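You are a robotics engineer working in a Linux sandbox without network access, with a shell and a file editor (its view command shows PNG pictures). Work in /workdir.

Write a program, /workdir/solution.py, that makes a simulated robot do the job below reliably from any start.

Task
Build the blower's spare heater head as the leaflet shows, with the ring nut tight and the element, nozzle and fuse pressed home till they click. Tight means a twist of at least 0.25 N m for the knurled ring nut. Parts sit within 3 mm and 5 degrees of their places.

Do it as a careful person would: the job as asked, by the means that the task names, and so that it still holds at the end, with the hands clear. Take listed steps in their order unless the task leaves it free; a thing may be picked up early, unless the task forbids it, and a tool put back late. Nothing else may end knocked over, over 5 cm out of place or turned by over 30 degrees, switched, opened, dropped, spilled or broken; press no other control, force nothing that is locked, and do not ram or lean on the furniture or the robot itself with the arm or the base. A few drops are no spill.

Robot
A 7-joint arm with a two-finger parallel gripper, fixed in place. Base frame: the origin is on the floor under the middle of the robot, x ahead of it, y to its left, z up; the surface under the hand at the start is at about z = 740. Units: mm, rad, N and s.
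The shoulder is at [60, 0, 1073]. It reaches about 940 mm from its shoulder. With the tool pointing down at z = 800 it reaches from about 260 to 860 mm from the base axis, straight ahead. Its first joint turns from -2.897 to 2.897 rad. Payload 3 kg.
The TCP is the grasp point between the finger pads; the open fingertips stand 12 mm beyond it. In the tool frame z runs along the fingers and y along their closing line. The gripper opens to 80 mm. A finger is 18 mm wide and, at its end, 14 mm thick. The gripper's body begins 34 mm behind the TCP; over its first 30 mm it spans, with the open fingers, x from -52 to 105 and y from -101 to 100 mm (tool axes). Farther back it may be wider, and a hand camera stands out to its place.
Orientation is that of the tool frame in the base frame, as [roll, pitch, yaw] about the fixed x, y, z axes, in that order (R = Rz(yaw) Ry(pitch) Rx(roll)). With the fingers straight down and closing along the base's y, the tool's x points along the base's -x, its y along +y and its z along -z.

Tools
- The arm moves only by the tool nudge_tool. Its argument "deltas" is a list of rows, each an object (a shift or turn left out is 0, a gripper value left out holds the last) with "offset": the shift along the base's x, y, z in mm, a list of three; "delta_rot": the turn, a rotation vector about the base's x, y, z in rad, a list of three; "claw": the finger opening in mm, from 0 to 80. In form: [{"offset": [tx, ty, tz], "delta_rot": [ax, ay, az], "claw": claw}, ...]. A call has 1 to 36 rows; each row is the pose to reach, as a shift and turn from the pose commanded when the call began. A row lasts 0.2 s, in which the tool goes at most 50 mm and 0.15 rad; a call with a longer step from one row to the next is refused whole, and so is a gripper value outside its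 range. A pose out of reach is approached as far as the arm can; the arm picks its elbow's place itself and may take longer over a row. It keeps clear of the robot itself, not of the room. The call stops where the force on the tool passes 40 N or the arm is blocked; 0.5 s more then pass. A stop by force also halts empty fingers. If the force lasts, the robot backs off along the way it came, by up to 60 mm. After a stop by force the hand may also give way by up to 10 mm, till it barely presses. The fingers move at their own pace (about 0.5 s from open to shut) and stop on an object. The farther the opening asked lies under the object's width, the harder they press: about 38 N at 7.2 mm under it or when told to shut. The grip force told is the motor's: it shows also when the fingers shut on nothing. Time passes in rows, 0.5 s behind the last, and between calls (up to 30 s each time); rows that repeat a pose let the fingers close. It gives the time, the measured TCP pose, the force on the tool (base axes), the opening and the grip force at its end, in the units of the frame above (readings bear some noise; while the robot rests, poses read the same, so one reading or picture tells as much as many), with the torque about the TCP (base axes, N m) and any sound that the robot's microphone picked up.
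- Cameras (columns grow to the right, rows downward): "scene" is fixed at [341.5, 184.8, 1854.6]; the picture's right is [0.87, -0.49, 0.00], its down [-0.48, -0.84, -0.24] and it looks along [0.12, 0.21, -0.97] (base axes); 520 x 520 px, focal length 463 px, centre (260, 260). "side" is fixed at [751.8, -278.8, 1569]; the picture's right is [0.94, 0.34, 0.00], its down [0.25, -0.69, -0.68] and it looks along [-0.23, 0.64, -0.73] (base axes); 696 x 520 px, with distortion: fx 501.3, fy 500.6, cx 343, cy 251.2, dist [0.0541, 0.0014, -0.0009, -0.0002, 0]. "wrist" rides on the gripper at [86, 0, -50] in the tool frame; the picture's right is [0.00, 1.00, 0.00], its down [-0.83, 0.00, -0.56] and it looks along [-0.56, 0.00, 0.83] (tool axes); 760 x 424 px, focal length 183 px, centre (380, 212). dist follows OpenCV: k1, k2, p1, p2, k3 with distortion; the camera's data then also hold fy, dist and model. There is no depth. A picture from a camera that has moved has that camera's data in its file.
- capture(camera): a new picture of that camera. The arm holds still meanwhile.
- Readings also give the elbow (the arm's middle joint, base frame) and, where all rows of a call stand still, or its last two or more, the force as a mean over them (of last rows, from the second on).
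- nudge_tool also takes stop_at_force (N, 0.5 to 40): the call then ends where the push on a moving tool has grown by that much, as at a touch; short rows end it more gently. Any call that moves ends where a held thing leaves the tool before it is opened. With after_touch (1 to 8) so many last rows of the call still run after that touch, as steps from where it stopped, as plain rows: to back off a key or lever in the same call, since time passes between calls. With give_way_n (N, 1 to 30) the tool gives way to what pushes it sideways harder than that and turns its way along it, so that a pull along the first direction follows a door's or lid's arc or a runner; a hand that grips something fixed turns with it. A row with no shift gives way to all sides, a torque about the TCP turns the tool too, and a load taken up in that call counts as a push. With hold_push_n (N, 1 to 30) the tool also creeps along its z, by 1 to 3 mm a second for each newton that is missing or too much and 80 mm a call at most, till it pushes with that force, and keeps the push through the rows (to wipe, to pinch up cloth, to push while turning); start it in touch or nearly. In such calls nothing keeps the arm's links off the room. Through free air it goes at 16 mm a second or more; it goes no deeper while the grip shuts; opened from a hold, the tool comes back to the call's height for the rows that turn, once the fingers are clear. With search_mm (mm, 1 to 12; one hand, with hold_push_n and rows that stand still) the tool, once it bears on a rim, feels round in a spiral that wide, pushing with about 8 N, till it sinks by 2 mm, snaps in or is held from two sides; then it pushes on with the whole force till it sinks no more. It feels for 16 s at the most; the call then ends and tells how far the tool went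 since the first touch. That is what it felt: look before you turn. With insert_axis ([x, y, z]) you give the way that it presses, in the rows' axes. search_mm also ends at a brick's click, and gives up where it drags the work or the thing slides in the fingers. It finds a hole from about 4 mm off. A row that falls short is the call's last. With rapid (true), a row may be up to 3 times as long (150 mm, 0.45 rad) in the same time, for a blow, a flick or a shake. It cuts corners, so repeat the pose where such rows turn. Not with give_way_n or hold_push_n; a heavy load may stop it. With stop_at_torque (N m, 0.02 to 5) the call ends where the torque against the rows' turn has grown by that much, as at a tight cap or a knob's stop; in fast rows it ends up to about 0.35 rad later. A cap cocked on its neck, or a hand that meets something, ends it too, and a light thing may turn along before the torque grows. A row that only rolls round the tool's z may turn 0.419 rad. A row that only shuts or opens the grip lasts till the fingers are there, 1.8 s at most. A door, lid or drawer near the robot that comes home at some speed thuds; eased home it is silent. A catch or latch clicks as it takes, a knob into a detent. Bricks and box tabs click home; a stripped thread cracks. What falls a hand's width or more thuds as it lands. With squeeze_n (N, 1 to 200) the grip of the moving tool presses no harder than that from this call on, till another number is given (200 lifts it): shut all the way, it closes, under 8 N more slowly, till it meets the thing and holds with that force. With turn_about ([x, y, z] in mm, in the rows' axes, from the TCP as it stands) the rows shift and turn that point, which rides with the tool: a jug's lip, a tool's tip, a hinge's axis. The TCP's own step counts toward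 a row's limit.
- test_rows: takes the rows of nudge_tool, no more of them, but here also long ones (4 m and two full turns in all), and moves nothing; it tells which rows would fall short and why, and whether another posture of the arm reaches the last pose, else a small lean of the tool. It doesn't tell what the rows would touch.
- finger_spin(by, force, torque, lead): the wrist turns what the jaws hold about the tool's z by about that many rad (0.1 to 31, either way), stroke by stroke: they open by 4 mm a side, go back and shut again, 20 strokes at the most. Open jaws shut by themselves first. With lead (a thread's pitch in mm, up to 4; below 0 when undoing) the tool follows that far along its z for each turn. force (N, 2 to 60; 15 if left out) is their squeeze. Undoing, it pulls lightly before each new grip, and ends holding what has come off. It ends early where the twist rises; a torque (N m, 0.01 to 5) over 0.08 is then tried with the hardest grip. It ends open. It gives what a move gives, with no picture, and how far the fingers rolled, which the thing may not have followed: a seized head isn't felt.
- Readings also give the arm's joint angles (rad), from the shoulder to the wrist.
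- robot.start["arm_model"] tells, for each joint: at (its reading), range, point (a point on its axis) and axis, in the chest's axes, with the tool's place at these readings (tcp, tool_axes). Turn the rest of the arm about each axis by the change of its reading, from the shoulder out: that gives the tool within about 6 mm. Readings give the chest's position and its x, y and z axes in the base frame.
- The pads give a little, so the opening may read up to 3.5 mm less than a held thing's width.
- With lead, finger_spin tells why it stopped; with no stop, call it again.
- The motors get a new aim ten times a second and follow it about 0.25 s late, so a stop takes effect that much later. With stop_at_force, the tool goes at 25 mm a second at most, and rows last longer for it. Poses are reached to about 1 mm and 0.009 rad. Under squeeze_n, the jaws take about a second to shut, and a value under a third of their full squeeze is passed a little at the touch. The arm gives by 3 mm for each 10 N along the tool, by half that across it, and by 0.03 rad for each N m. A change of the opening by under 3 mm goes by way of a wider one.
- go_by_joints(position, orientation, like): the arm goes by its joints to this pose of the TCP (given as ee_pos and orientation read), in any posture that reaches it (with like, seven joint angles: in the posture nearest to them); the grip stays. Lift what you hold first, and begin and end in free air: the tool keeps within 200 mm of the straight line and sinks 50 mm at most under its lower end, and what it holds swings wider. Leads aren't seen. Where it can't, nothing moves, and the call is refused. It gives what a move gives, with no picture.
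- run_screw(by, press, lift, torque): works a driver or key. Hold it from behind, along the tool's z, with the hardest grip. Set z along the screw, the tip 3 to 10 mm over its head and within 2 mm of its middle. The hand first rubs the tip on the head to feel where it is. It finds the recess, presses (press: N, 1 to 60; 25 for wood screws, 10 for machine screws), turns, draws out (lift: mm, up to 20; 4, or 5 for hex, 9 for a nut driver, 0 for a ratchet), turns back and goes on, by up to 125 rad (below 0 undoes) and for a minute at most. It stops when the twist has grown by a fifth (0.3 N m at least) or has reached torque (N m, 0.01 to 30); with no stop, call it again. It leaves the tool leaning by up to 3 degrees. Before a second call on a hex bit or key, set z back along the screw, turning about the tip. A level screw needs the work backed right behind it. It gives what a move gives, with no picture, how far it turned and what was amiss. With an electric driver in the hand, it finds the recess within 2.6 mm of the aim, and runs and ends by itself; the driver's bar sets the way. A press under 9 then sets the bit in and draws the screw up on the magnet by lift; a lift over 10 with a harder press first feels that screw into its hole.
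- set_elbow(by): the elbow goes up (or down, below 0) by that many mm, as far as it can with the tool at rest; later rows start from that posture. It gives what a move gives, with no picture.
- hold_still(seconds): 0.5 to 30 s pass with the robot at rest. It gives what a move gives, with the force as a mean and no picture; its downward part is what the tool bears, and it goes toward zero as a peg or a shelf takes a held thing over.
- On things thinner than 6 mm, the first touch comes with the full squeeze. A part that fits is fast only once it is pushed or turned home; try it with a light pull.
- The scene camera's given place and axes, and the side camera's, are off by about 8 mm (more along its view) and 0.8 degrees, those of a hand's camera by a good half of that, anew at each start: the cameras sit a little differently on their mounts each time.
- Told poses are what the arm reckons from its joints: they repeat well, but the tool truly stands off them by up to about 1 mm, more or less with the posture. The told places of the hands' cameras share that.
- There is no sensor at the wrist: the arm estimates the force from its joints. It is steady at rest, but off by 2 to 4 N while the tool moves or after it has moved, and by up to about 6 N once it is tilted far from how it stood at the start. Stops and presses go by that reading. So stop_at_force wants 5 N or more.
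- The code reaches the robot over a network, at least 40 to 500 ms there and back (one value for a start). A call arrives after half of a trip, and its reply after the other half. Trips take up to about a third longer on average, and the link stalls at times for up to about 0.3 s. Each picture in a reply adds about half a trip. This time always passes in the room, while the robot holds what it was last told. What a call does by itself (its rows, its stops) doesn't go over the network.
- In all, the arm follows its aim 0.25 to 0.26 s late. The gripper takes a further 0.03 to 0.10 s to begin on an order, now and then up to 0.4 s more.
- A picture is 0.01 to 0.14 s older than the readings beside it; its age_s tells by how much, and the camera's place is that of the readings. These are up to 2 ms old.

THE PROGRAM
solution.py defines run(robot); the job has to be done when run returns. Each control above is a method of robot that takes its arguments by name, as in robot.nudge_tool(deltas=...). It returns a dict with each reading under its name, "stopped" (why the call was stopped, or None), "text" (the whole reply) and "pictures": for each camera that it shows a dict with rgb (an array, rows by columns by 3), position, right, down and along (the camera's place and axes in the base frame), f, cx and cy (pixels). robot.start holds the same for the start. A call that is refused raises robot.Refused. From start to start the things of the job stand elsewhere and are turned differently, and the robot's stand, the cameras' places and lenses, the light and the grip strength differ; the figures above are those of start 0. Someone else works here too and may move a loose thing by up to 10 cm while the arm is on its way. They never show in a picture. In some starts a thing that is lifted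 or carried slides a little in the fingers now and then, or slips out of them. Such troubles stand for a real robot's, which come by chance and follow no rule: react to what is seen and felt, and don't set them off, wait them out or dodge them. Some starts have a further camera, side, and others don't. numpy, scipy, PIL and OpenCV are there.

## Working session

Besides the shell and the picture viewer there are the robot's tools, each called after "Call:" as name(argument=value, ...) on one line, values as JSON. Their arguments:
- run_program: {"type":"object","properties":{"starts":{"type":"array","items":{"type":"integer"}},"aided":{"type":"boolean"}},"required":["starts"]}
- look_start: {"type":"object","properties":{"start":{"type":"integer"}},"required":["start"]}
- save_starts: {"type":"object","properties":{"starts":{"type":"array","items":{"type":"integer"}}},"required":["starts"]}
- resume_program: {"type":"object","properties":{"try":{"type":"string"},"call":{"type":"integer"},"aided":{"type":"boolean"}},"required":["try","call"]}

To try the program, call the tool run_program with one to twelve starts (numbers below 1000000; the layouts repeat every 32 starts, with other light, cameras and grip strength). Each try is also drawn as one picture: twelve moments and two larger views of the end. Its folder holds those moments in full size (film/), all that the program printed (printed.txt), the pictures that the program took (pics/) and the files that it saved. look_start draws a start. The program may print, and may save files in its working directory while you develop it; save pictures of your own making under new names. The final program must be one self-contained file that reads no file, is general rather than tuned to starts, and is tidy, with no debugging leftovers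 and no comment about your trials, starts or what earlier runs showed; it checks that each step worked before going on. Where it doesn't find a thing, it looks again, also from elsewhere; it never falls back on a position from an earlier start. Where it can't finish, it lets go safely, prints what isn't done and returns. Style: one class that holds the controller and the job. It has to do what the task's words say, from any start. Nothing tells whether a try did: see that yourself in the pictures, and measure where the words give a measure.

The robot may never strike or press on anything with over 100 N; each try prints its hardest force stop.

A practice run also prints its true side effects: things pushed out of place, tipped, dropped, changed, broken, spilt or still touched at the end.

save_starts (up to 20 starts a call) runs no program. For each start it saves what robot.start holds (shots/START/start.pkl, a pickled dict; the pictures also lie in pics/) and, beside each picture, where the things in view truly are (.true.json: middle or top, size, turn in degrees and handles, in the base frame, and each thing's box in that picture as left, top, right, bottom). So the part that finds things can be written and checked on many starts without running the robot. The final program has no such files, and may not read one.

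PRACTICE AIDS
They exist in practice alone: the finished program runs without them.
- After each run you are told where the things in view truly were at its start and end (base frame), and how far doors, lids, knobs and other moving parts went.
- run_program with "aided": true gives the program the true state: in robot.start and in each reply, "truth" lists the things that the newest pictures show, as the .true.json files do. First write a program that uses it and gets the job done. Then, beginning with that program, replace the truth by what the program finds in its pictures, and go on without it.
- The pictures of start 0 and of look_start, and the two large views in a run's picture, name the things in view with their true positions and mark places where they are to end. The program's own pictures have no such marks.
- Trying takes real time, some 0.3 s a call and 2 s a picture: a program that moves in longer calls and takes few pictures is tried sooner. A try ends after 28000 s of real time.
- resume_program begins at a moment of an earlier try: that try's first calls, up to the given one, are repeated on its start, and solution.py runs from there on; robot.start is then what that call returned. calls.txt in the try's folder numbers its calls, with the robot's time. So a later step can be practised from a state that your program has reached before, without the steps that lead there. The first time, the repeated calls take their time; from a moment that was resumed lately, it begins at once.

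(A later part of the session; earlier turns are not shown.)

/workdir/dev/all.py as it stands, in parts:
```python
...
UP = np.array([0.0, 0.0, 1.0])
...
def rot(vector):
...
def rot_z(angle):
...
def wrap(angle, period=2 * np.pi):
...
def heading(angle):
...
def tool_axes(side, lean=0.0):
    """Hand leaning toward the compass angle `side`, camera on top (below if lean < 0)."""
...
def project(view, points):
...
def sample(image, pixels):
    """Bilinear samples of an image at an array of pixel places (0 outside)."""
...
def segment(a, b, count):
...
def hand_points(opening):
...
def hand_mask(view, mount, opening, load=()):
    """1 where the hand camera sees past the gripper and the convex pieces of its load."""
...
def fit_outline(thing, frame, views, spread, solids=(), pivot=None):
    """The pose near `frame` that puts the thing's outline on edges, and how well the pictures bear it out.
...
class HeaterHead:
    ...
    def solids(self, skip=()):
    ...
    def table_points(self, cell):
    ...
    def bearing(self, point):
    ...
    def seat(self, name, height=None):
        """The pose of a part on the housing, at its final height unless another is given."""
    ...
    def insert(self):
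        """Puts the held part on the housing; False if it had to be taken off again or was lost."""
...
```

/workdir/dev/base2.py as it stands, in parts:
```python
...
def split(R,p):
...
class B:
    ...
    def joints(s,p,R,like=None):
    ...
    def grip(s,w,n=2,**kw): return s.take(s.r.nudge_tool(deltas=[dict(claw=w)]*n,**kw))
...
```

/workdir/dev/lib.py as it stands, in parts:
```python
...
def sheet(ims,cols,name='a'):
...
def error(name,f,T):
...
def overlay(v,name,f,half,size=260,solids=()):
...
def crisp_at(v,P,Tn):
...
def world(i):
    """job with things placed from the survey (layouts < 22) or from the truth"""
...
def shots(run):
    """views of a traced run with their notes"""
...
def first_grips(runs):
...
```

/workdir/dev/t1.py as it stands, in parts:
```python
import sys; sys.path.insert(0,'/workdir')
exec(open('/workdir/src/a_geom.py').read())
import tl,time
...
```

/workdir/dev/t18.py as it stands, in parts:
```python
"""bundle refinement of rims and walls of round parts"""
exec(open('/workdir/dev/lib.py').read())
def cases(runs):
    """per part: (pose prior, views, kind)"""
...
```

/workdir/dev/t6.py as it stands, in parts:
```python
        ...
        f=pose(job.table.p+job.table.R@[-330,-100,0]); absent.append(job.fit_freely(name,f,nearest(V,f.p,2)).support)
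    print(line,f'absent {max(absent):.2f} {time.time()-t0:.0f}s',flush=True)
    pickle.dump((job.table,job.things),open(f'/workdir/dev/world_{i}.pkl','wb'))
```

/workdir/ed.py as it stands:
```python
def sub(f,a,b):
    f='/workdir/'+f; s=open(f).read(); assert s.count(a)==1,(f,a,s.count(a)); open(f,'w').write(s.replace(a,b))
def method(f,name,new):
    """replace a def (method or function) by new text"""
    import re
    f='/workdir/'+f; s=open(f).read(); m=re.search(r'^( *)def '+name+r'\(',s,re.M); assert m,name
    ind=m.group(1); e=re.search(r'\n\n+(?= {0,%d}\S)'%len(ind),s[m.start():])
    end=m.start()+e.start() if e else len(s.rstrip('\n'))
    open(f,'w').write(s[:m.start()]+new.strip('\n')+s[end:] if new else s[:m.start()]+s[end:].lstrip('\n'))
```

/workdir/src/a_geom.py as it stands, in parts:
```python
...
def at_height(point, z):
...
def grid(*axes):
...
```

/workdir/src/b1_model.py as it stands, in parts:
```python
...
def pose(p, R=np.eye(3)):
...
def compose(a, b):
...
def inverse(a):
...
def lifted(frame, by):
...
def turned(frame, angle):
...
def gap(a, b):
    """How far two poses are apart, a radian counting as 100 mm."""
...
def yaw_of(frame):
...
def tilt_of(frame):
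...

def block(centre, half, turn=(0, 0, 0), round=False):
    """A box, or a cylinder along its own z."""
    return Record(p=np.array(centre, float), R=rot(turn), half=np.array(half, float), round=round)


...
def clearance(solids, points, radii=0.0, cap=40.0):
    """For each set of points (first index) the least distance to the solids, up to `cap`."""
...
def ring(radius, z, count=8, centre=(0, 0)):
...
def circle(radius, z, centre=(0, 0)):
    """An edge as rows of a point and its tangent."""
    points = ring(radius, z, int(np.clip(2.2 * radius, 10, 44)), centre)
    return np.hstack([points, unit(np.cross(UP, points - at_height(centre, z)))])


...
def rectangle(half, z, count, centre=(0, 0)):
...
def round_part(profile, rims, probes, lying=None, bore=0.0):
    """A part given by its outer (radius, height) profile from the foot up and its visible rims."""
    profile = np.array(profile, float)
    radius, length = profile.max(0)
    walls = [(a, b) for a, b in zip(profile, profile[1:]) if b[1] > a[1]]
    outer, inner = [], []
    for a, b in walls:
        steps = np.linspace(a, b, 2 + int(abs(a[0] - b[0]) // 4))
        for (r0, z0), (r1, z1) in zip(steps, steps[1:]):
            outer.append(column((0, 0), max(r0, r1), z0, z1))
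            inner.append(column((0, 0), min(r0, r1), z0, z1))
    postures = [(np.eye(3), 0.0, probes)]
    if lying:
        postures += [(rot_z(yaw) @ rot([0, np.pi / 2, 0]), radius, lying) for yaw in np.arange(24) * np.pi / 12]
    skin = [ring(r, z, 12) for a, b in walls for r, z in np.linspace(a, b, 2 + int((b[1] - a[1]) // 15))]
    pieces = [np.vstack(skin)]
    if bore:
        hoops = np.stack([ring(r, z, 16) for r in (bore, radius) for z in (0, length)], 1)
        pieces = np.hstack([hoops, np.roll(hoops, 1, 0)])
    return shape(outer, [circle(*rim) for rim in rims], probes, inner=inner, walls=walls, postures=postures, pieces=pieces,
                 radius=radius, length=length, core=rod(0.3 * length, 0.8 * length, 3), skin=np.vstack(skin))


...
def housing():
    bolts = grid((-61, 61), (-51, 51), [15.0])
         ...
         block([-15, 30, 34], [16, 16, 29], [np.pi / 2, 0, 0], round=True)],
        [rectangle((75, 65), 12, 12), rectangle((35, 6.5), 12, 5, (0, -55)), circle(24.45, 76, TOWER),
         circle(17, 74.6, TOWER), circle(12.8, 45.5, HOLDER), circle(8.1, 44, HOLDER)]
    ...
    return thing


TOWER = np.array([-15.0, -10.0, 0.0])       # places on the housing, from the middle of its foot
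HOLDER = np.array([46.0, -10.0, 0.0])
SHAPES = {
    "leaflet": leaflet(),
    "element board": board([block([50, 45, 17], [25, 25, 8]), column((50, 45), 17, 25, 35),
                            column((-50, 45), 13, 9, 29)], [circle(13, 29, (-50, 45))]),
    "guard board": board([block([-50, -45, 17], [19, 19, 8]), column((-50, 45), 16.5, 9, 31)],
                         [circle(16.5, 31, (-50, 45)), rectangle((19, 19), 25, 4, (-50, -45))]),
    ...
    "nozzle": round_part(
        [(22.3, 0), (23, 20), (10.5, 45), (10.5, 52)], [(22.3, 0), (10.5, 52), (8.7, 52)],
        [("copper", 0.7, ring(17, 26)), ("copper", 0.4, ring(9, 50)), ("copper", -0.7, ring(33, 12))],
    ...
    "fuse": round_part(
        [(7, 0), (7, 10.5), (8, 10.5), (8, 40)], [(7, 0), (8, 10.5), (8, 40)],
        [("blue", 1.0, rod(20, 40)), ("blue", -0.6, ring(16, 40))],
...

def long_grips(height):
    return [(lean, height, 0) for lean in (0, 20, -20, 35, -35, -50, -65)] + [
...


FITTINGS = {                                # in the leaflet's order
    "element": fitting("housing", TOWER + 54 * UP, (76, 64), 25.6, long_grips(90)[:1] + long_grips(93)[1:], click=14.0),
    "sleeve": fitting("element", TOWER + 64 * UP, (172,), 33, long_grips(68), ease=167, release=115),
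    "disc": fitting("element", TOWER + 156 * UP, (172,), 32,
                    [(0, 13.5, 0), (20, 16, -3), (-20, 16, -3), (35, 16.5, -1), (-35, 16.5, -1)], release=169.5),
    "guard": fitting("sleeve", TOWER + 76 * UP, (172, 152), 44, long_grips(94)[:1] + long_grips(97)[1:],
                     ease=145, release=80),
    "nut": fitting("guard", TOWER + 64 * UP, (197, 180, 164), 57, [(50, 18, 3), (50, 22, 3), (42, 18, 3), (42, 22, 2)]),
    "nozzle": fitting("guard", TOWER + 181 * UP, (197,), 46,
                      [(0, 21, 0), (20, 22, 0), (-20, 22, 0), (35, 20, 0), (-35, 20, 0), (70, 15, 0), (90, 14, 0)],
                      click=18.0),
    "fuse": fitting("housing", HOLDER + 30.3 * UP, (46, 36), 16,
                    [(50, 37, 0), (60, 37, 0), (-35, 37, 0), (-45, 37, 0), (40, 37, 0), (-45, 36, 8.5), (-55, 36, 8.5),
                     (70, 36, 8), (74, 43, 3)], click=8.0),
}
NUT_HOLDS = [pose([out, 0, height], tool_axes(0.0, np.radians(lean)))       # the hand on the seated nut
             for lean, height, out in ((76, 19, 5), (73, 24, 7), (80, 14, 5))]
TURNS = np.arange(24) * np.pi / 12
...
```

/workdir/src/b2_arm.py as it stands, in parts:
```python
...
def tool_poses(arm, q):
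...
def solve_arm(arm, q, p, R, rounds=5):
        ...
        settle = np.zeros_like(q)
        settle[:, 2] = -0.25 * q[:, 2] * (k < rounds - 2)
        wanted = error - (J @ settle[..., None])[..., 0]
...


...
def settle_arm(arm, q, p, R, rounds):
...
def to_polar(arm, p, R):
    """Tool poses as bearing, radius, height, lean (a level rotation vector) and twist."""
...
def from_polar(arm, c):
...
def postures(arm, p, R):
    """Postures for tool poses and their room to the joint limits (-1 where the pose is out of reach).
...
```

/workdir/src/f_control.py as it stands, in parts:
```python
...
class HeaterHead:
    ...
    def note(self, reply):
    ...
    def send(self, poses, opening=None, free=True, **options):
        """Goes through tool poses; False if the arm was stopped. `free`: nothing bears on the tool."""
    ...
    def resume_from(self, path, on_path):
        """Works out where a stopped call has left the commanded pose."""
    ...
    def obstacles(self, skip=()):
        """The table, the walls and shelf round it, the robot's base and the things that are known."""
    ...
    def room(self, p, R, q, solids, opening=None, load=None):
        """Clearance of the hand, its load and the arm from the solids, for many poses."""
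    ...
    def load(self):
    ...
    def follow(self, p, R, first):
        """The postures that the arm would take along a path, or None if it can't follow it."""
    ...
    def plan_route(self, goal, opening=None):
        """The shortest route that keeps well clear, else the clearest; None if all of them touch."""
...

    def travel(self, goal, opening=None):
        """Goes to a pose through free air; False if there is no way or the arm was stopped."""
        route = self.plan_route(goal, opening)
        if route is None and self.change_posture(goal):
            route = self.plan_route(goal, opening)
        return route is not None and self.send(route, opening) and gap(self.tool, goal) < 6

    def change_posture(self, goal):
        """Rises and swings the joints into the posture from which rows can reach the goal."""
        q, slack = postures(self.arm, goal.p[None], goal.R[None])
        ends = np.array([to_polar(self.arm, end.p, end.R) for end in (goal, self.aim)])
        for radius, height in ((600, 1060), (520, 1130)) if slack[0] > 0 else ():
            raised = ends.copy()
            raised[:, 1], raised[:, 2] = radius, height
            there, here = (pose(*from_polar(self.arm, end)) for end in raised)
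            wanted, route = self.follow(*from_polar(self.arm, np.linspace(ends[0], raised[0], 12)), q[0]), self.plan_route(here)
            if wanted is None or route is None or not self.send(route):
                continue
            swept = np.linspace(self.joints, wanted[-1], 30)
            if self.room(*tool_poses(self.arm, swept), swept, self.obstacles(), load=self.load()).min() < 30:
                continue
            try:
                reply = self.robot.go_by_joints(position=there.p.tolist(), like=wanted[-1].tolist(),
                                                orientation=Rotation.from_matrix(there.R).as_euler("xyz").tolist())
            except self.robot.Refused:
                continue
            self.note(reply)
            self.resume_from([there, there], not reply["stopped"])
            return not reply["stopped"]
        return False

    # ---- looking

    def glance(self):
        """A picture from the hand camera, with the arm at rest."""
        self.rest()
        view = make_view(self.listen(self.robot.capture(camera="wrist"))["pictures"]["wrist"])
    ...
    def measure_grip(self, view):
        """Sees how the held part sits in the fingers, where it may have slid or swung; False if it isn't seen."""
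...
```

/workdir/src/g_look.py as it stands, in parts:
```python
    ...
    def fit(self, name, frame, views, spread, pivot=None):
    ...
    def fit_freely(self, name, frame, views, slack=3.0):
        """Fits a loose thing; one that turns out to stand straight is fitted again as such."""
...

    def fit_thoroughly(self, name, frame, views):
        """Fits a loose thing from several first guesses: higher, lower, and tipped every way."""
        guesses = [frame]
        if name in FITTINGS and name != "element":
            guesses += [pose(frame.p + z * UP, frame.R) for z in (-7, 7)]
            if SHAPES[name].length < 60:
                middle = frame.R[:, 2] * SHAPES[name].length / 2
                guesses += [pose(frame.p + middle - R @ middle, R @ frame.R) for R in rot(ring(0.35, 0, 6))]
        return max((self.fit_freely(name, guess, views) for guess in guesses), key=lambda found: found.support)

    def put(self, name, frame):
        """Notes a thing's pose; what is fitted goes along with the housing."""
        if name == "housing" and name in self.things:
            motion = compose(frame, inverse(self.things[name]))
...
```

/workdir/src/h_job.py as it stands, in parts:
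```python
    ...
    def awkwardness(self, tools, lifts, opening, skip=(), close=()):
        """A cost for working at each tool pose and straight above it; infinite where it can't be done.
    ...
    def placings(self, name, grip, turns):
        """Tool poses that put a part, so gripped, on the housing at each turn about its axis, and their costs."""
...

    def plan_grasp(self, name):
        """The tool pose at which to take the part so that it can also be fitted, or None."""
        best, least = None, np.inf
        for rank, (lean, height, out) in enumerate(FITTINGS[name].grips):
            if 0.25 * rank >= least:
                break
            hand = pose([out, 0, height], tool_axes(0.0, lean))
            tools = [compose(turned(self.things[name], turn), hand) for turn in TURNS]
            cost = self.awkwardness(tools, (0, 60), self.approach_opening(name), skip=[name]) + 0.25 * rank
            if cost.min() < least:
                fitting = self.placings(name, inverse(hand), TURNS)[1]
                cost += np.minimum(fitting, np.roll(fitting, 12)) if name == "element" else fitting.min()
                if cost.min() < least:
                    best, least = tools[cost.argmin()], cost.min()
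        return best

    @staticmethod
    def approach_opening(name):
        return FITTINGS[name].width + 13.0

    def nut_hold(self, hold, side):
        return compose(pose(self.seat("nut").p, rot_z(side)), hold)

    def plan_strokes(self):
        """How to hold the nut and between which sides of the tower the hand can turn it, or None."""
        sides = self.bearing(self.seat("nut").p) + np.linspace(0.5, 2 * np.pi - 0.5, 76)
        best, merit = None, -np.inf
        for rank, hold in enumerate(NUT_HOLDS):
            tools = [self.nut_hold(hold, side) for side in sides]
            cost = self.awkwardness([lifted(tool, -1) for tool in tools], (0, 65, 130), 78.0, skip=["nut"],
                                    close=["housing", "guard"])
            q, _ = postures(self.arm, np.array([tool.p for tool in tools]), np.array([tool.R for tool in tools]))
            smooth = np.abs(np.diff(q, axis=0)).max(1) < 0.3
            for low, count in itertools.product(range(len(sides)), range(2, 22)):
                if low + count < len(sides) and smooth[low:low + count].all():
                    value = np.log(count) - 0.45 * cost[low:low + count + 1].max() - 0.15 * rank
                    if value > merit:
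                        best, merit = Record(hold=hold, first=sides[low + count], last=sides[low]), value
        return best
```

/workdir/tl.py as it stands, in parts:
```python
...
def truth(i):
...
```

View /workdir/v/a.png

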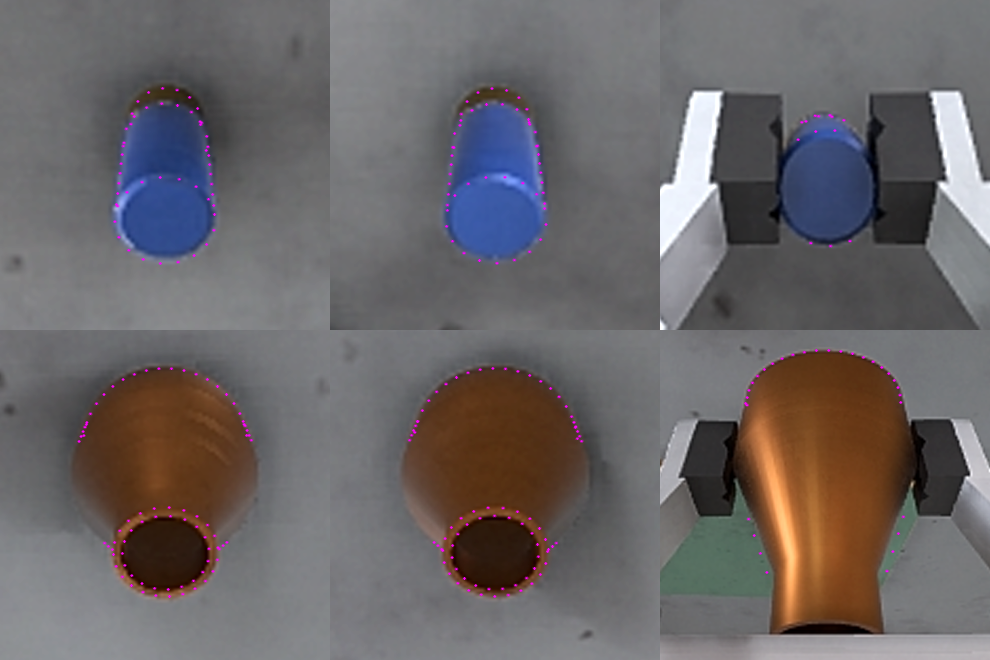

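```bash
cd /workdir && cat > dev/t20.py <<'EOF'
exec(open('/workdir/dev/t18.py').read().split("if __name__")[0])
C=cases(['022_start1','022_start6','022_start8'])
cs=[(f,W) for f,W,k in C['nozzle']]
def sil(a,b):
    tot=[]
    for f,W in cs:
        for v in W:
            eye=(v.o-f.p)@f.R
            c=(a[0]+(a[0]-b[0])/(b[1]-a[1])*(a[1]-eye[2]))/np.hypot(*eye[:2])
            if abs(c)>.9 or eye[2]>90: continue
            for s in (-1,1):
                out=heading(np.arctan2(eye[1],eye[0])+s*np.arccos(c)); e=segment(a[0]*out+a[1]*UP,b[0]*out+b[1]*UP,9)[1:-1]
                P=e[:,:3]@f.R.T+f.p; ok=sample(v.free,project(v,P))>.5
                tot+=list(crisp_at(v,P,e[:,3:]@f.R.T)[ok])
    return (np.mean(tot),len(tot)) if len(tot)>8 else (0,0)
for z0,z1,R0,R1 in ((0,16,(21,24),(21,25)),(16,22,(21,25),(20,25)),(22,30,(19,25),(15,22)),(28,40,(15,22),(9,15)),(24,40,(18,25),(9,15)),(42,52,(9,12),(9,12))):
    best=max(((sil((a,z0),(b,z1)),a,b) for a in np.arange(*R0,.2) for b in np.arange(*R1,.2)),key=lambda t:t[0][0]); print(z0,z1,np.round(best[0],2),np.round(best[1:],1))
EOF
OMP_NUM_THREADS=1 python dev/t20.py
```

```text
0 16 [ 0.73 10.  ] [22.2 23.4]
16 22 [ 0.47 13.  ] [21.2 24.8]
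22 30 [0.73 9.  ] [19.6 17.8]
28 40 [ 0.59 42.  ] [17.4 11. ]
24 40 [ 0.61 39.  ] [20.  10.8]
42 52 [ 0.64 14.  ] [10.4 10.2]
```

```bash
cd /workdir && cat > /tmp/p1.py <<'EOF'
from ed import *
sub('src/b1_model.py','''[(22.3, 0), (23, 20), (10.5, 45), (10.5, 52)], [(22.3, 0), (10.5, 52), (8.7, 52)],''','''[(22.4, 0), (22.9, 19), (10.6, 40), (10.4, 52)], [(22.4, 0), (10.4, 52), (8.7, 52)],''')
sub('src/b1_model.py','''[(7, 0), (7, 10.5), (8, 10.5), (8, 40)], [(7, 0), (8, 10.5), (8, 40)],''','''[(7, 0), (7, 8.4), (8, 8.4), (8, 38.8), (7, 40)], [(7, 0), (8, 8.4), (8, 38.8)],''')
sub('src/b1_model.py','''radius=radius, length=length, core''','''waist=max(walls, key=lambda wall: min(wall[0][0], wall[1][0]) * (wall[1][1] - wall[0][1])),
                 radius=radius, length=length, core''')
sub('src/b1_model.py','int(np.clip(2.2 * radius, 10, 44))','int(np.clip(2.2 * radius, 24 if radius > 6 else 10, 44))')
method('src/b1_model.py','fitting','''
def fitting(on, place, mouth, firm, width, grips, click=0.0, release=None):
    """How a part goes on.

    It goes onto the thing `on`, which it meets at the height `mouth`, and its foot ends at `place` on the housing.
    Down to the height `firm` it is fed in with a firm grip. From there it is pressed home with up to `click` newtons,
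    or it is held slackly down to `release`, so that the stiff arm can't lever the element out of its socket.
    The grips are given as (lean in degrees, height of the TCP, its distance from the axis).
    """
    return Record(on=on, seat=pose(place), mouth=mouth, firm=firm, width=width, click=click, release=release or place[2],
                  hands=[pose([out * np.sign(lean), 0, height], tool_axes(0.0, np.radians(lean)))
                         for lean, height, out in grips])
''')
s=open('src/b1_model.py').read()
a=s.index('FITTINGS = {'); b=s.index('NUT_HOLDS =')
s=s[:a]+'''FITTINGS = {                                # in the leaflet's order
    "element": fitting("housing", TOWER + 54 * UP, 76, 57.5, 25.6, long_grips(90)[:1] + long_grips(93)[1:], click=14.0),
    "sleeve": fitting("element", TOWER + 64 * UP, 172, 167, 33, long_grips(68), release=115),
    "disc": fitting("element", TOWER + 156 * UP, 172, 169.5, 32,
                    [(0, 13.5, 0), (20, 16, -3), (-20, 16, -3), (35, 16.5, -1), (-35, 16.5, -1)], release=169.5),
    "guard": fitting("sleeve", TOWER + 76 * UP, 172, 145, 44, long_grips(94)[:1] + long_grips(97)[1:], release=80),
    "nut": fitting("guard", TOWER + 64 * UP, 197, 0, 57, [(50, 18, 3), (50, 22, 3), (42, 18, 3), (42, 22, 2)]),
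    "nozzle": fitting("guard", TOWER + 181 * UP, 197, 192.5, 46,
                      [(0, 21, 0), (20, 22, 0), (-20, 22, 0), (35, 20, 0), (-35, 20, 0), (70, 15, 0), (90, 14, 0)],
                      click=22.0),
    "fuse": fitting("housing", HOLDER + 31 * UP, 46, 35, 16,
                    [(50, 36, 0), (60, 36, 0), (-35, 36, 0), (-45, 36, 0), (40, 36, 0), (-45, 35, 8.5), (-55, 35, 8.5),
                     (70, 35, 8), (74, 42, 3)], click=12.0),
}
'''+s[b:]
open('src/b1_model.py','w').write(s)
sub('src/b2_arm.py','settle[:, 2] = -0.25 * q[:, 2] * (k < rounds - 2)','settle[:, 2] = -0.125 * np.sin(2 * q[:, 2]) * (k < rounds - 2)')
method('src/f_control.py','travel','''
    def travel(self, goal, opening=None):
        """Goes to a pose through free air; False if there is no way or the arm was stopped."""
        self.centre_elbow()
        route = self.plan_route(goal, opening)
        if route is None and self.change_posture(goal):
            route = self.plan_route(goal, opening)
        if route is None or not self.send(route, opening):
            return False
        self.centre_elbow()
        return gap(self.tool, goal) < 6

    def swing_joints(self, goal, q, margin):
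        """Goes by the joints into the posture q at the goal, if the sweep keeps that far from everything."""
        swept = np.linspace(self.joints, q, 30)
        if self.room(*tool_poses(self.arm, swept), swept, self.obstacles(), load=self.load()).min() < margin:
            return False
        try:
            reply = self.robot.go_by_joints(position=goal.p.tolist(), like=q.tolist(),
                                            orientation=Rotation.from_matrix(goal.R).as_euler("xyz").tolist())
        except self.robot.Refused:
            return False
        self.note(reply)
        self.resume_from([goal, goal], not reply["stopped"])
        return not reply["stopped"]

    def centre_elbow(self):
        """Brings an elbow that has drifted aside back into the upright plane, for which all moves are planned."""
        q = self.joints.copy()
        if abs(q[2]) > 0.22:
            if abs(q[2]) > np.pi / 2:
                q[:3] = wrap(q[0] + np.pi), -q[1], wrap(q[2] + np.pi)
            q, slack = settle_arm(self.arm, q[None], self.aim.p[None], self.aim.R[None], 24)
            if slack[0] > 0.03:
                self.swing_joints(self.aim, q[0], 12)
''')
method('src/f_control.py','change_posture','''
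    def change_posture(self, goal):
        """Rises and swings the joints into the posture from which rows can reach the goal."""
        q, slack = postures(self.arm, goal.p[None], goal.R[None])
        ends = np.array([to_polar(self.arm, end.p, end.R) for end in (goal, self.aim)])
        for radius, height in ((600, 1060), (520, 1130)) if slack[0] > 0 else ():
            raised = ends.copy()
            raised[:, 1], raised[:, 2] = radius, height
            there, here = (pose(*from_polar(self.arm, end)) for end in raised)
            wanted = self.follow(*from_polar(self.arm, np.linspace(ends[0], raised[0], 12)), q[0])
            route = wanted is not None and self.plan_route(here)
            if route and self.send(route) and self.swing_joints(there, wanted[-1], 30):
                return True
        return False
''')
method('src/g_look.py','fit_thoroughly','''
    def fit_thoroughly(self, name, frame, views):
        """Fits a loose thing from several first guesses: higher, lower, turned, and tipped every way."""
        guesses, pivot, turns = [frame], frame.R @ TOWER, []
        if name == "housing":
            turns = rot_z(np.array([-0.13, -0.06, 0.06, 0.13]))
        elif name in FITTINGS and name != "element":
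            guesses += [lifted(frame, z) for z in (-7, 7)]
            if SHAPES[name].length < 60:
                pivot, turns = frame.R[:, 2] * SHAPES[name].length / 2, rot(ring(0.35, 0, 6))
        guesses += [pose(frame.p + pivot - R @ pivot, R @ frame.R) for R in turns]
        return max((self.fit_freely(name, guess, views) for guess in guesses), key=lambda found: found.support)
''')
EOF
python /tmp/p1.py && cat > dev/t21.py <<'EOF'
exec(open('/workdir/dev/lib.py').read())
for run in ('022_start6','022_start1','022_start8'):
    V=shots(run); done=0
    for k,v in enumerate(V):
        N=[n for n in v.notes if n['what']=='inspect' and n['name']=='housing']
        if not N or done>2: continue
        done+=1
        job=world(int(run[9:])); job.things=dict(V[k-2].things); job.fitted=v.fitted; W=V[k-1:k+1]
        for w in W:
            if w.held: w.free=hand_mask(w,w.mount,w.width,[p@w.grip.R.T+w.grip.p for p in SHAPES[w.held].pieces])
        f=job.fit_thoroughly('housing',job.things['housing'],W); job.put('housing',f.frame)
        g=job.fit('nut',job.seat('nut',66),W,[.5,.5,3,1e-4,1e-4,1e-4])
        print(run,v.n,error('housing',f.frame,v.truth),f'{f.support:.2f}',g.frame.p-job.seat('nut',0).p,f'{g.support:.2f}',g.count)
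    for name,vs in first_grips([run]).items():
        if name in('nozzle','fuse'):
            v=vs[0]; job=world(int(run[9:])); job.held,job.grip,job.mount,job.width,job.tool=name,v.grip,v.mount,v.width,v.tool
            own=Record(o=v.mount.p,A=v.mount.R,K=v.K,soft=v.soft,free=hand_mask(v,v.mount,v.width))
            job.measure_grip(v); f=fit_outline(SHAPES[name],job.grip,[own],np.array([.01]*3+[1e-5]*3)); print('  ',name,v.grip.p,job.grip.p,error(name,compose(v.tool,job.grip),v.truth),f'{f.support:.2f}',f.count)
    for k,v in enumerate(V):
        N=[n for n in v.notes if n['what']=='inspect' and n['name'] in('fuse','nozzle') and n['views']==2]
        if N:
            name=N[0]['name']; job=world(int(run[9:])); job.things=dict(v.things); f=job.fit_thoroughly(name,job.things[name],V[k-1:k+1]); print('   table',name,error(name,f.frame,v.truth),f'{f.support:.2f}')
EOF
OMP_NUM_THREADS=1 python dev/t21.py
```

```text
022_start6 369 (array([-1.39, -0.09,  0.27]), np.float64(0.3584945160828862)) 0.50 [ 0.63 -0.51 64.39] 0.69 149
   nozzle [ 0.32  0.   20.71] [ 0.07  0.   20.49] (array([-0.75, -1.15,  0.41]), np.float64(0.20608759037415422)) 0.70 30
   table nozzle (array([-0.51, -0.47, -0.27]), np.float64(0.0038757049741969672)) 0.68
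022_start1 498 (array([-1.24,  1.42, -0.06]), np.float64(0.8816340786546025)) 0.56 [ 0.71 -1.07 64.29] 0.68 173
022_start1 507 (array([-1.5 ,  1.22,  0.26]), np.float64(0.9877467187656981)) 0.55 [ 0.52 -1.12 64.39] 0.69 174
022_start1 516 (array([-1.6 ,  1.32,  0.33]), np.float64(0.8406543766357277)) 0.56 [ 0.58 -0.96 64.06] 0.69 173
   nozzle [ 0.09 -0.   20.94] [ 0.19 -0.01 20.77] (array([-0.54,  0.04, -0.17]), np.float64(-0.7866241864712928)) 0.71 31
   fuse [-28.65   0.    24.11] [-28.78   0.    23.85] (array([-0.48,  0.03, -1.98]), np.float64(0.07098966550988241)) 0.54 19
   table nozzle (array([ 0.24, -0.27, -0.08]), np.float64(0.005456988885667667)) 0.67
   table fuse (array([-0.01, -0.53, -0.4 ]), np.float64(0.00029166087419367953)) 0.61
   nozzle [-1.14 -0.   21.82] [-1.01 -0.   21.85] (array([-0.69, -0.14, -0.34]), np.float64(0.8896972542988543)) 0.66 30
   table nozzle (array([0.08, 0.06, 0.12]), np.float64(0.0032711235068469467)) 0.59
```

```bash
cd /workdir && cat > dev/t22.py <<'EOF'
exec(open('/workdir/dev/lib.py').read())
V=shots('022_start1'); ims=[]
k=[k for k,v in enumerate(V) if v.n==498][0]; v=V[k]
job=world(1); job.things=dict(v.things); job.fitted=v.fitted
for w in V[k-1:k+1]: ims.append(overlay(w,'housing',job.things['housing'],110,560,job.solids(['housing'])))
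sheet(ims,2)
EOF
OMP_NUM_THREADS=1 python dev/t22.py
```

```text
(no output)
```

View /workdir/v/a.png

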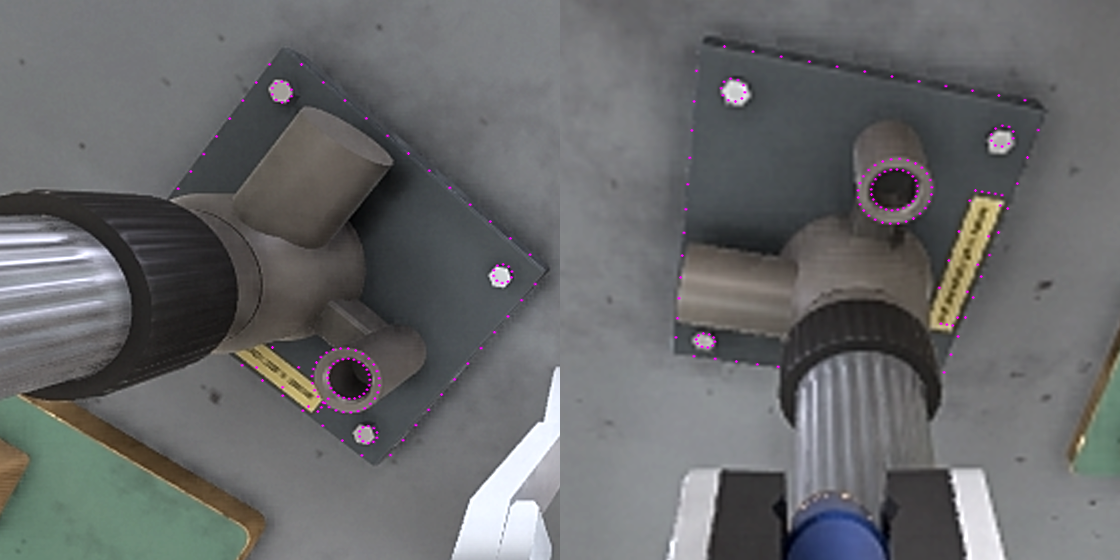

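```bash
cd /workdir && cat > /tmp/p2.py <<'EOF'
from ed import *
sub('src/b1_model.py','rectangle((35, 6.5), 12, 5, (0, -55))','rectangle((33.5, 6.5), 12, 5, (0, -55))')
sub('src/a_geom.py','''def block(''','''def lean_of(grip):
    """How the hand leans against the axis of a part that has this pose in the tool frame."""
    return np.arctan2(grip.R[0, 2], -grip.R[2, 2])


def block(''')
method('src/h_job.py','plan_grasp','''
    def plan_grasp(self, name):
        """The tool pose at which to take the part so that it can also be fitted, or None."""
        best, least = None, np.inf
        for rank, hand in enumerate(FITTINGS[name].hands):
            for frame in self.readings(name) if 0.25 * rank < least else ():
                tools = [compose(turned(frame, turn), hand) for turn in TURNS]
                cost = self.awkwardness(tools, (0, 60), self.approach_opening(name), skip=[name]) + 0.25 * rank
                if cost.min() < least:
                    fitting = self.placings(name, inverse(hand), TURNS)[1]
                    cost += np.minimum(fitting, np.roll(fitting, 12)) if name == "element" else fitting.min()
                    if cost.min() < least:
                        best, least = Record(frame=frame, tool=tools[cost.argmin()], cost=cost.min()), cost.min()
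        return best

    def readings(self, name):
        """The poses that describe a part as it lies: the plain sleeve has a foot at either end."""
        frame = self.things[name]
        return [frame, upended(name, frame)] if name == "sleeve" else [frame]

    def plan_handling(self, name):
        """Any good way to take a part that can't be fitted straight away, so as to set it down better; or None."""
        frame, opening, thing = self.things[name], self.approach_opening(name), SHAPES[name]
        (_, low), (_, high) = thing.waist
        heights = np.linspace(low, high, 3 + int((high - low) // 16))[1:-1]
        options = []
        for lean, height, back in grid(np.radians([0, 20, 35, 50, 70, 90, 110, 130, 155, 180]), heights, (0, 4, 8.5)):
            for R in tool_axes(0.0, lean), tool_axes(0.0, -lean):
                hand = pose(height * UP - back * R[:, 2], R)
                if clearance(thing.solids, (hand.p + hand_points(opening) @ R.T)[None])[0] > 2.5:
                    strain = 0.25 * back + abs(height - thing.length / 2) / 25
                    options += [(tool, strain, hand) for tool in (compose(turned(frame, turn), hand) for turn in TURNS)
                                if tool.R[2, 2] < -0.5 and abs(tool.R[2, 1]) < 0.5]
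        cost = self.awkwardness([tool for tool, _, _ in options], (0, 60), opening, skip=[name])
        cost += [strain for _, strain, _ in options]
        best, least, tried = None, np.inf, []
        for k in np.argsort(cost):
            tool, _, hand = options[k]
            if cost[k] < least and len(tried) < 16 and not any(hand is other for other in tried):
                tried.append(hand)
                total = cost[k] + self.plan_rest(name, inverse(hand)).cost
                if total < least:
                    best, least = Record(frame=frame, tool=tool, cost=total), total
        return best

    def plan_rest(self, name, grip):
        """The tool pose that sets a part, so gripped, down on a free spot; upright if that can be done."""
        points = self.table_points(25.0)[4:-4, 4:-4].reshape(-1, 3)
        merit = (clearance(self.solids([name]), points[:, None] + 5 * UP, cap=130.0)
                 - 0.3 * np.abs(np.linalg.norm((points - self.arm.shoulder)[:, :2], axis=1) - 540))
        skin = SHAPES[name].skin @ grip.R.T + grip.p
        tools, penalties = [], []
        for _ in range(3):
            spot = points[merit.argmax()]
            for (tip, penalty), side in itertools.product(RESTS[name == "element":], TURNS):
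                R = tool_axes(side, lean_of(grip) + tip)
                if R[2, 2] < 0.2:
                    tools.append(pose(spot - at_height(skin.mean(0) @ R.T, (skin @ R[2]).min()), R))
                    penalties.append(penalty + (130 - merit.max()) / 25)
            merit[np.linalg.norm(points - spot, axis=1) < 110] = -1000
        cost = self.awkwardness(tools, (0, 60), self.approach_opening(name), skip=[name]) + penalties
        return Record(tool=tools[cost.argmin()], cost=cost.min())
''')
sub('src/b1_model.py','''def long_grips(''','''def upended(name, frame):
    return compose(frame, pose(SHAPES[name].length * UP, rot([np.pi, 0, 0])))


def long_grips(''')
sub('src/b1_model.py','''PECKS =''','''RESTS = ((0.0, 0.0), (np.pi / 2, 4.0), (-np.pi / 2, 4.0), (np.pi, 8.0))      # how a part is tipped at rest, and the cost
PECKS =''')
EOF
python /tmp/p2.py && cat > dev/t14.py <<'EOF'
exec(open('/workdir/dev/lib.py').read())
for i in map(int,sys.argv[1:]):
    job=world(i); line=f'{i}:'; t0=time.time()
    for name in FITTINGS:
        if name not in job.things: line+=f' {name}?'; continue
        for it in range(3):
            g=job.plan_grasp(name)
            if g is not None: break
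            ok=[k for k,h in enumerate(FITTINGS[name].hands) if np.isfinite(job.placings(name,inverse(h),TURNS)[1].min())]
            g=job.plan_handling(name); line+=f' {name} NONE(placeable {ok})'
            if g is None: line+=' STUCK'; break
            grip=compose(inverse(g.tool),g.frame); r=job.plan_rest(name,grip); job.things[name]=compose(r.tool,grip)
            line+=f' via {np.degrees(lean_of(grip)):.0f} c{g.cost:.1f} -> {job.things[name].p.round()} t{np.degrees(tilt_of(job.things[name])):.0f}'; g=None
        if g is not None and g.cost>1.2: line+=f' {name} {np.degrees(lean_of(compose(inverse(g.tool),g.frame))):.0f} c{g.cost:.1f}'
        job.things[name]=job.seat(name); job.fitted.append(name)
        if name=='nut':
            s=job.plan_strokes(); b=job.bearing(job.seat('nut').p)+np.pi
            arc='NO ARC' if s is None else f"| hold {[h is s.hold for h in NUT_HOLDS].index(True)} {np.degrees(s.last-b):.0f}..{np.degrees(s.first-b):.0f} r {np.linalg.norm(job.seat('nut').p[:2]-[60,0]):.0f}" 
    print(line,arc,f'{time.time()-t0:.0f}s',flush=True)
EOF
export OMP_NUM_THREADS=1; python dev/t14.py $(seq 0 2 30) > /tmp/a.txt & python dev/t14.py $(seq 1 2 31) > /tmp/b.txt; wait; sort -n /tmp/a.txt /tmp/b.txt
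```

```text
Traceback (most recent call last):
  File "/tmp/p2.py", line 3, in <module>
    sub('src/a_geom.py','''def block(''','''def lean_of(grip):
    ~~~^^^^^^^^^^^^^^^^^^^^^^^^^^^^^^^^^^^^^^^^^^^^^^^^^^^^^^^
  File "/workdir/ed.py", line 2, in sub
    f='/workdir/'+f; s=open(f).read(); assert s.count(a)==1,(f,a,s.count(a)); open(f,'w').write(s.replace(a,b))
                                              ^^^^^^^^^^^^^
AssertionError: ('/workdir/src/a_geom.py', 'def block(', 0)
Traceback (most recent call last):
  File "/workdir/dev/t14.py", line 6, in <module>
    g=job.plan_grasp(name)
  File "/workdir/dev/all.py", line 1293, in plan_grasp
    for rank, (lean, height, out) in enumerate(FITTINGS[name].grips):
                                               ^^^^^^^^^^^^^^^^^^^^
AttributeError: 'types.SimpleNamespace' object has no attribute 'grips'
Traceback (most recent call last):
  File "/workdir/dev/t14.py", line 6, in <module>
    g=job.plan_grasp(name)
  File "/workdir/dev/all.py", line 1293, in plan_grasp
    for rank, (lean, height, out) in enumerate(FITTINGS[name].grips):
                                               ^^^^^^^^^^^^^^^^^^^^
AttributeError: 'types.SimpleNamespace' object has no attribute 'grips'
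```

```bash
cd /workdir && sed -i "2d; s#sub('src/a_geom.py','''def block#sub('src/b1_model.py','''def block#" /tmp/p2.py && python /tmp/p2.py && export OMP_NUM_THREADS=1 && (python dev/t14.py $(seq 0 2 30) > /tmp/a.txt & python dev/t14.py $(seq 1 2 31) > /tmp/b.txt; wait; sort -n /tmp/a.txt /tmp/b.txt)
```

```text
Traceback (most recent call last):
  File "/workdir/dev/t14.py", line 9, in <module>
    h=compose(inverse(job.things[name]),g); lean=np.degrees(np.arctan2(h.R[2,0],-h.R[2,2])); c=job.awkwardness([g],(0,60),job.approach_opening(name),skip=[name])[0]
  File "/workdir/dev/all.py", line 123, in compose
    return pose(a.p + a.R @ b.p, a.R @ b.R)
                            ^^^
AttributeError: 'types.SimpleNamespace' object has no attribute 'p'
Traceback (most recent call last):
  File "/workdir/dev/t14.py", line 9, in <module>
    h=compose(inverse(job.things[name]),g); lean=np.degrees(np.arctan2(h.R[2,0],-h.R[2,2])); c=job.awkwardness([g],(0,60),job.approach_opening(name),skip=[name])[0]
  File "/workdir/dev/all.py", line 123, in compose
    return pose(a.p + a.R @ b.p, a.R @ b.R)
                            ^^^
AttributeError: 'types.SimpleNamespace' object has no attribute 'p'
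```

```bash
cd /workdir && cat > dev/t14.py <<'EOF'
exec(open('/workdir/dev/lib.py').read())
for i in map(int,sys.argv[1:]):
    job=world(i); line=f'{i}:'; t0=time.time()
    for name in FITTINGS:
        if name not in job.things: line+=f' {name}?'; continue
        for it in range(3):
            g=job.plan_grasp(name)
            if g is not None: break
            ok=[k for k,h in enumerate(FITTINGS[name].hands) if np.isfinite(job.placings(name,inverse(h),TURNS)[1].min())]
            g=job.plan_handling(name); line+=f' {name} NONE(placeable {ok})'
            if g is None: line+=' STUCK'; break
            grip=compose(inverse(g.tool),g.frame); r=job.plan_rest(name,grip); job.things[name]=compose(r.tool,grip)
            line+=f' via {np.degrees(lean_of(grip)):.0f} c{g.cost:.1f} -> {job.things[name].p.round()} t{np.degrees(tilt_of(job.things[name])):.0f}'; g=None
        if g is not None and g.cost>1.2: line+=f' {name} {np.degrees(lean_of(compose(inverse(g.tool),g.frame))):.0f} c{g.cost:.1f}'
        job.things[name]=job.seat(name); job.fitted.append(name)
        if name=='nut':
            s=job.plan_strokes(); b=job.bearing(job.seat('nut').p)+np.pi
            arc='NO ARC' if s is None else f"| hold {[h is s.hold for h in NUT_HOLDS].index(True)} {np.degrees(s.last-b):.0f}..{np.degrees(s.first-b):.0f} r {np.linalg.norm(job.seat('nut').p[:2]-[60,0]):.0f}" 
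    print(line,arc,f'{time.time()-t0:.0f}s',flush=True)
EOF
export OMP_NUM_THREADS=1 && (python dev/t14.py $(seq 0 2 30) > /tmp/a.txt & python dev/t14.py $(seq 1 2 31) > /tmp/b.txt; wait; sort -n /tmp/a.txt /tmp/b.txt)
```

```text
0: disc 35 c1.6 | hold 1 -151..-67 r 528 5s
1: | hold 0 -151..-67 r 529 4s
2: guard 90 c5.3 fuse NONE(placeable []) via 0 c0.1 -> [141. 534. 740.] t0 fuse NONE(placeable []) via 0 c0.1 -> [141. 534. 740.] t0 fuse NONE(placeable []) via 0 c0.1 -> [141. 534. 740.] t0 | hold 0 22..103 r 675 33s
3: | hold 0 -135..-50 r 555 4s
4: | hold 0 63..147 r 454 4s
5: | hold 0 22..103 r 484 4s
6: | hold 0 -135..-50 r 570 5s
7: sleeve -65 c1.6 | hold 0 22..107 r 588 4s
8: | hold 0 -123..-38 r 609 4s
9: | hold 0 22..95 r 709 4s
10: | hold 0 -151..-67 r 500 6s
11: | hold 1 -135..-50 r 558 5s
12: | hold 1 -111..-26 r 652 4s
13: | hold 0 22..107 r 617 5s
14: | hold 0 67..151 r 405 4s
15: | hold 0 67..151 r 498 4s
16: sleeve 70 c2.0 | hold 1 22..103 r 690 6s
17: | hold 0 22..103 r 677 4s
18: sleeve NONE(placeable [0, 1, 2, 3, 4, 5, 6, 7, 8, 9, 10, 11, 12]) via -90 c7.7 -> [173. 500. 757.] t90 sleeve -65 c1.5 | hold 0 -95..-22 r 707 10s
19: fuse -55 c7.5 | hold 0 50..135 r 576 6s
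20: sleeve -65 c1.6 | hold 0 50..135 r 578 5s
21: | hold 0 -151..-67 r 475 5s
22: | hold 0 67..151 r 491 4s
23: disc NONE(placeable [0, 1, 2, 3, 4]) STUCK | hold 0 54..139 r 562 6s
24: guard -50 c1.5 | hold 0 -87..-18 r 745 6s
25: | hold 1 63..71 r 818 6s
26: sleeve -50 c1.6 | hold 0 -111..-26 r 634 5s
27: | hold 0 -151..-79 r 443 4s
28: | hold 1 -127..-42 r 600 4s
29: | hold 1 -99..-22 r 700 4s
30: fuse NONE(placeable []) via 50 c2.8 -> [395. 423. 740.] t0 fuse NONE(placeable []) via -35 c0.1 -> [395. 423. 740.] t0 fuse NONE(placeable []) via -35 c0.1 -> [395. 423. 740.] t0 | hold 0 22..95 r 708 28s
31: | hold 1 18..63 r 752 4s
```

```bash
cd /workdir && python - <<'EOF'
from ed import *
sub('src/b1_model.py','''(40, 36, 0), (-45, 35, 8.5), (-55, 35, 8.5),
                     (70, 35, 8), (74, 42, 3)]''','''(40, 36, 0), (-25, 36, 0),
                     (-45, 35, 8.5), (-55, 35, 8.5), (70, 35, 8), (74, 42, 3)]''')
EOF
cat > dev/t23.py <<'EOF'
exec(open('/workdir/dev/lib.py').read())
for i in map(int,sys.argv[1:]):
    job=world(i); H=job.things['housing']
    for n in FITTINGS: job.things.pop(n,None)
    t=job.seat('nut').p; b=job.bearing(t)
    print(i,'r',np.linalg.norm(t[:2]-[60,0]).round(),'holder dir',np.degrees(wrap(yaw_of(H)-b)).round())
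    for pull in (0,40):
        line=''
        for a in (-24,-12,0,12,24):
            job.things['housing']=pose(H.p-pull*heading(b),rot_z(np.radians(a))@H.R); job.fitted=[n for n in FITTINGS if n!='fuse']
            for n in job.fitted: job.things[n]=job.seat(n)
            c=[job.placings('fuse',inverse(h),TURNS)[1].min() for h in FITTINGS['fuse'].hands]
            line+=f' | {a}: {min(c):.1f} n{np.isfinite(c).sum()}'
        s=job.plan_strokes()
        print('   pull',pull,line,s and np.degrees(s.first-s.last).round())
EOF
export OMP_NUM_THREADS=1; python dev/t23.py 2 30 25 31 24 & python dev/t23.py 19 16 17 9 12 > /tmp/b.txt; wait; cat /tmp/b.txt; python - <<'EOF'
import sys; sys.path.insert(0,'/workdir'); import tl
for k,v in tl.truth(23).items(): print(k,v['centre'],v['yaw'],v['tilt'],v['foot_top_z'])
EOF
```

```text
2 r 675.0 holder dir 7.0
   pull 0  | -24: 0.1 n9 | -12: 0.1 n4 | 0: inf n0 | 12: 0.0 n4 | 24: 0.0 n5 77.0
   pull 40  | -24: 0.1 n10 | -12: 0.0 n9 | 0: 0.0 n8 | 12: 0.0 n7 | 24: 0.0 n6 85.0
30 r 708.0 holder dir -1.0
   pull 0  | -24: 0.1 n8 | -12: 0.5 n1 | 0: inf n0 | 12: inf n0 | 24: 3.7 n3 69.0
   pull 40  | -24: 0.1 n10 | -12: 0.1 n9 | 0: 0.1 n3 | 12: 0.0 n3 | 24: 0.1 n5 81.0
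25 r 818.0 holder dir 128.0
   pull 0  | -24: 5.9 n2 | -12: 0.1 n9 | 0: 0.1 n10 | 12: 0.0 n10 | 24: 0.0 n10 12.0
   pull 40  | -24: 0.1 n9 | -12: 0.1 n10 | 0: 0.1 n10 | 12: 0.0 n10 | 24: 0.0 n10 8.0
31 r 752.0 holder dir 178.0
   pull 0  | -24: 0.0 n10 | -12: 0.0 n10 | 0: 0.0 n10 | 12: 0.0 n10 | 24: 0.0 n10 32.0
   pull 40  | -24: 0.0 n10 | -12: 0.0 n10 | 0: 0.0 n10 | 12: 0.0 n10 | 24: 0.0 n10 57.0
24 r 745.0 holder dir -150.0
   pull 0  | -24: 0.0 n10 | -12: 0.0 n10 | 0: 0.0 n10 | 12: 0.0 n10 | 24: 0.0 n10 65.0
   pull 40  | -24: 0.0 n10 | -12: 0.0 n10 | 0: 0.0 n10 | 12: 0.0 n10 | 24: 0.0 n10 73.0
19 r 576.0 holder dir 21.0
   pull 0  | -24: 0.0 n10 | -12: 0.0 n10 | 0: 0.0 n10 | 12: 0.0 n10 | 24: 0.0 n9 85.0
   pull 40  | -24: 0.0 n10 | -12: 0.0 n10 | 0: 0.0 n10 | 12: 0.0 n10 | 24: 0.0 n10 85.0
16 r 690.0 holder dir 82.0
   pull 0  | -24: 0.1 n7 | -12: 0.1 n7 | 0: 0.0 n8 | 12: 0.0 n8 | 24: 0.0 n9 40.0
   pull 40  | -24: 0.0 n7 | -12: 0.0 n7 | 0: 0.0 n8 | 12: 0.0 n7 | 24: 0.0 n7 48.0
17 r 677.0 holder dir 70.0
   pull 0  | -24: 0.0 n7 | -12: 0.1 n7 | 0: 0.0 n7 | 12: 0.0 n8 | 24: 0.0 n8 52.0
   pull 40  | -24: 0.0 n7 | -12: 0.0 n7 | 0: 0.0 n7 | 12: 0.0 n8 | 24: 0.0 n8 65.0
9 r 709.0 holder dir 39.0
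   pull 0  | -24: inf n0 | -12: 0.1 n4 | 0: 0.1 n7 | 12: 0.1 n8 | 24: 0.1 n9 69.0
   pull 40  | -24: 0.0 n5 | -12: 0.0 n5 | 0: 0.1 n5 | 12: 0.0 n7 | 24: 0.0 n7 81.0
12 r 652.0 holder dir 126.0
   pull 0  | -24: 0.0 n8 | -12: 0.0 n8 | 0: 0.0 n9 | 12: 0.0 n10 | 24: 0.0 n10 40.0
   pull 40  | -24: 0.0 n10 | -12: 0.0 n9 | 0: 0.0 n9 | 12: 0.0 n10 | 24: 0.0 n10 52.0
heater housing [483.0, 357.0, 778.0] 123.0 0 [740.0, 816.0]
mica sleeve [557.0, 461.0, 785.0] -101.0 0 [740.0, 831.0]
diffuser disc [258.0, 746.0, 746.0] 141.0 0 [740.0, 752.0]
ribbed guard [669.0, 454.0, 800.0] -92.0 0 [740.0, 861.0]
heating element [407.0, 588.0, 810.0] -45.0 0 [751.0, 869.0]
knurled ring nut [680.0, 300.0, 750.0] -141.0 0 [740.0, 761.0]
copper nozzle [917.0, 81.0, 775.0] -154.0 0 [749.0, 801.0]
thermal fuse [801.0, 93.0, 769.0] -80.0 0 [749.0, 789.0]
element board [339.0, 591.0, 757.0] -45.0 0 [740.0, 775.0]
```

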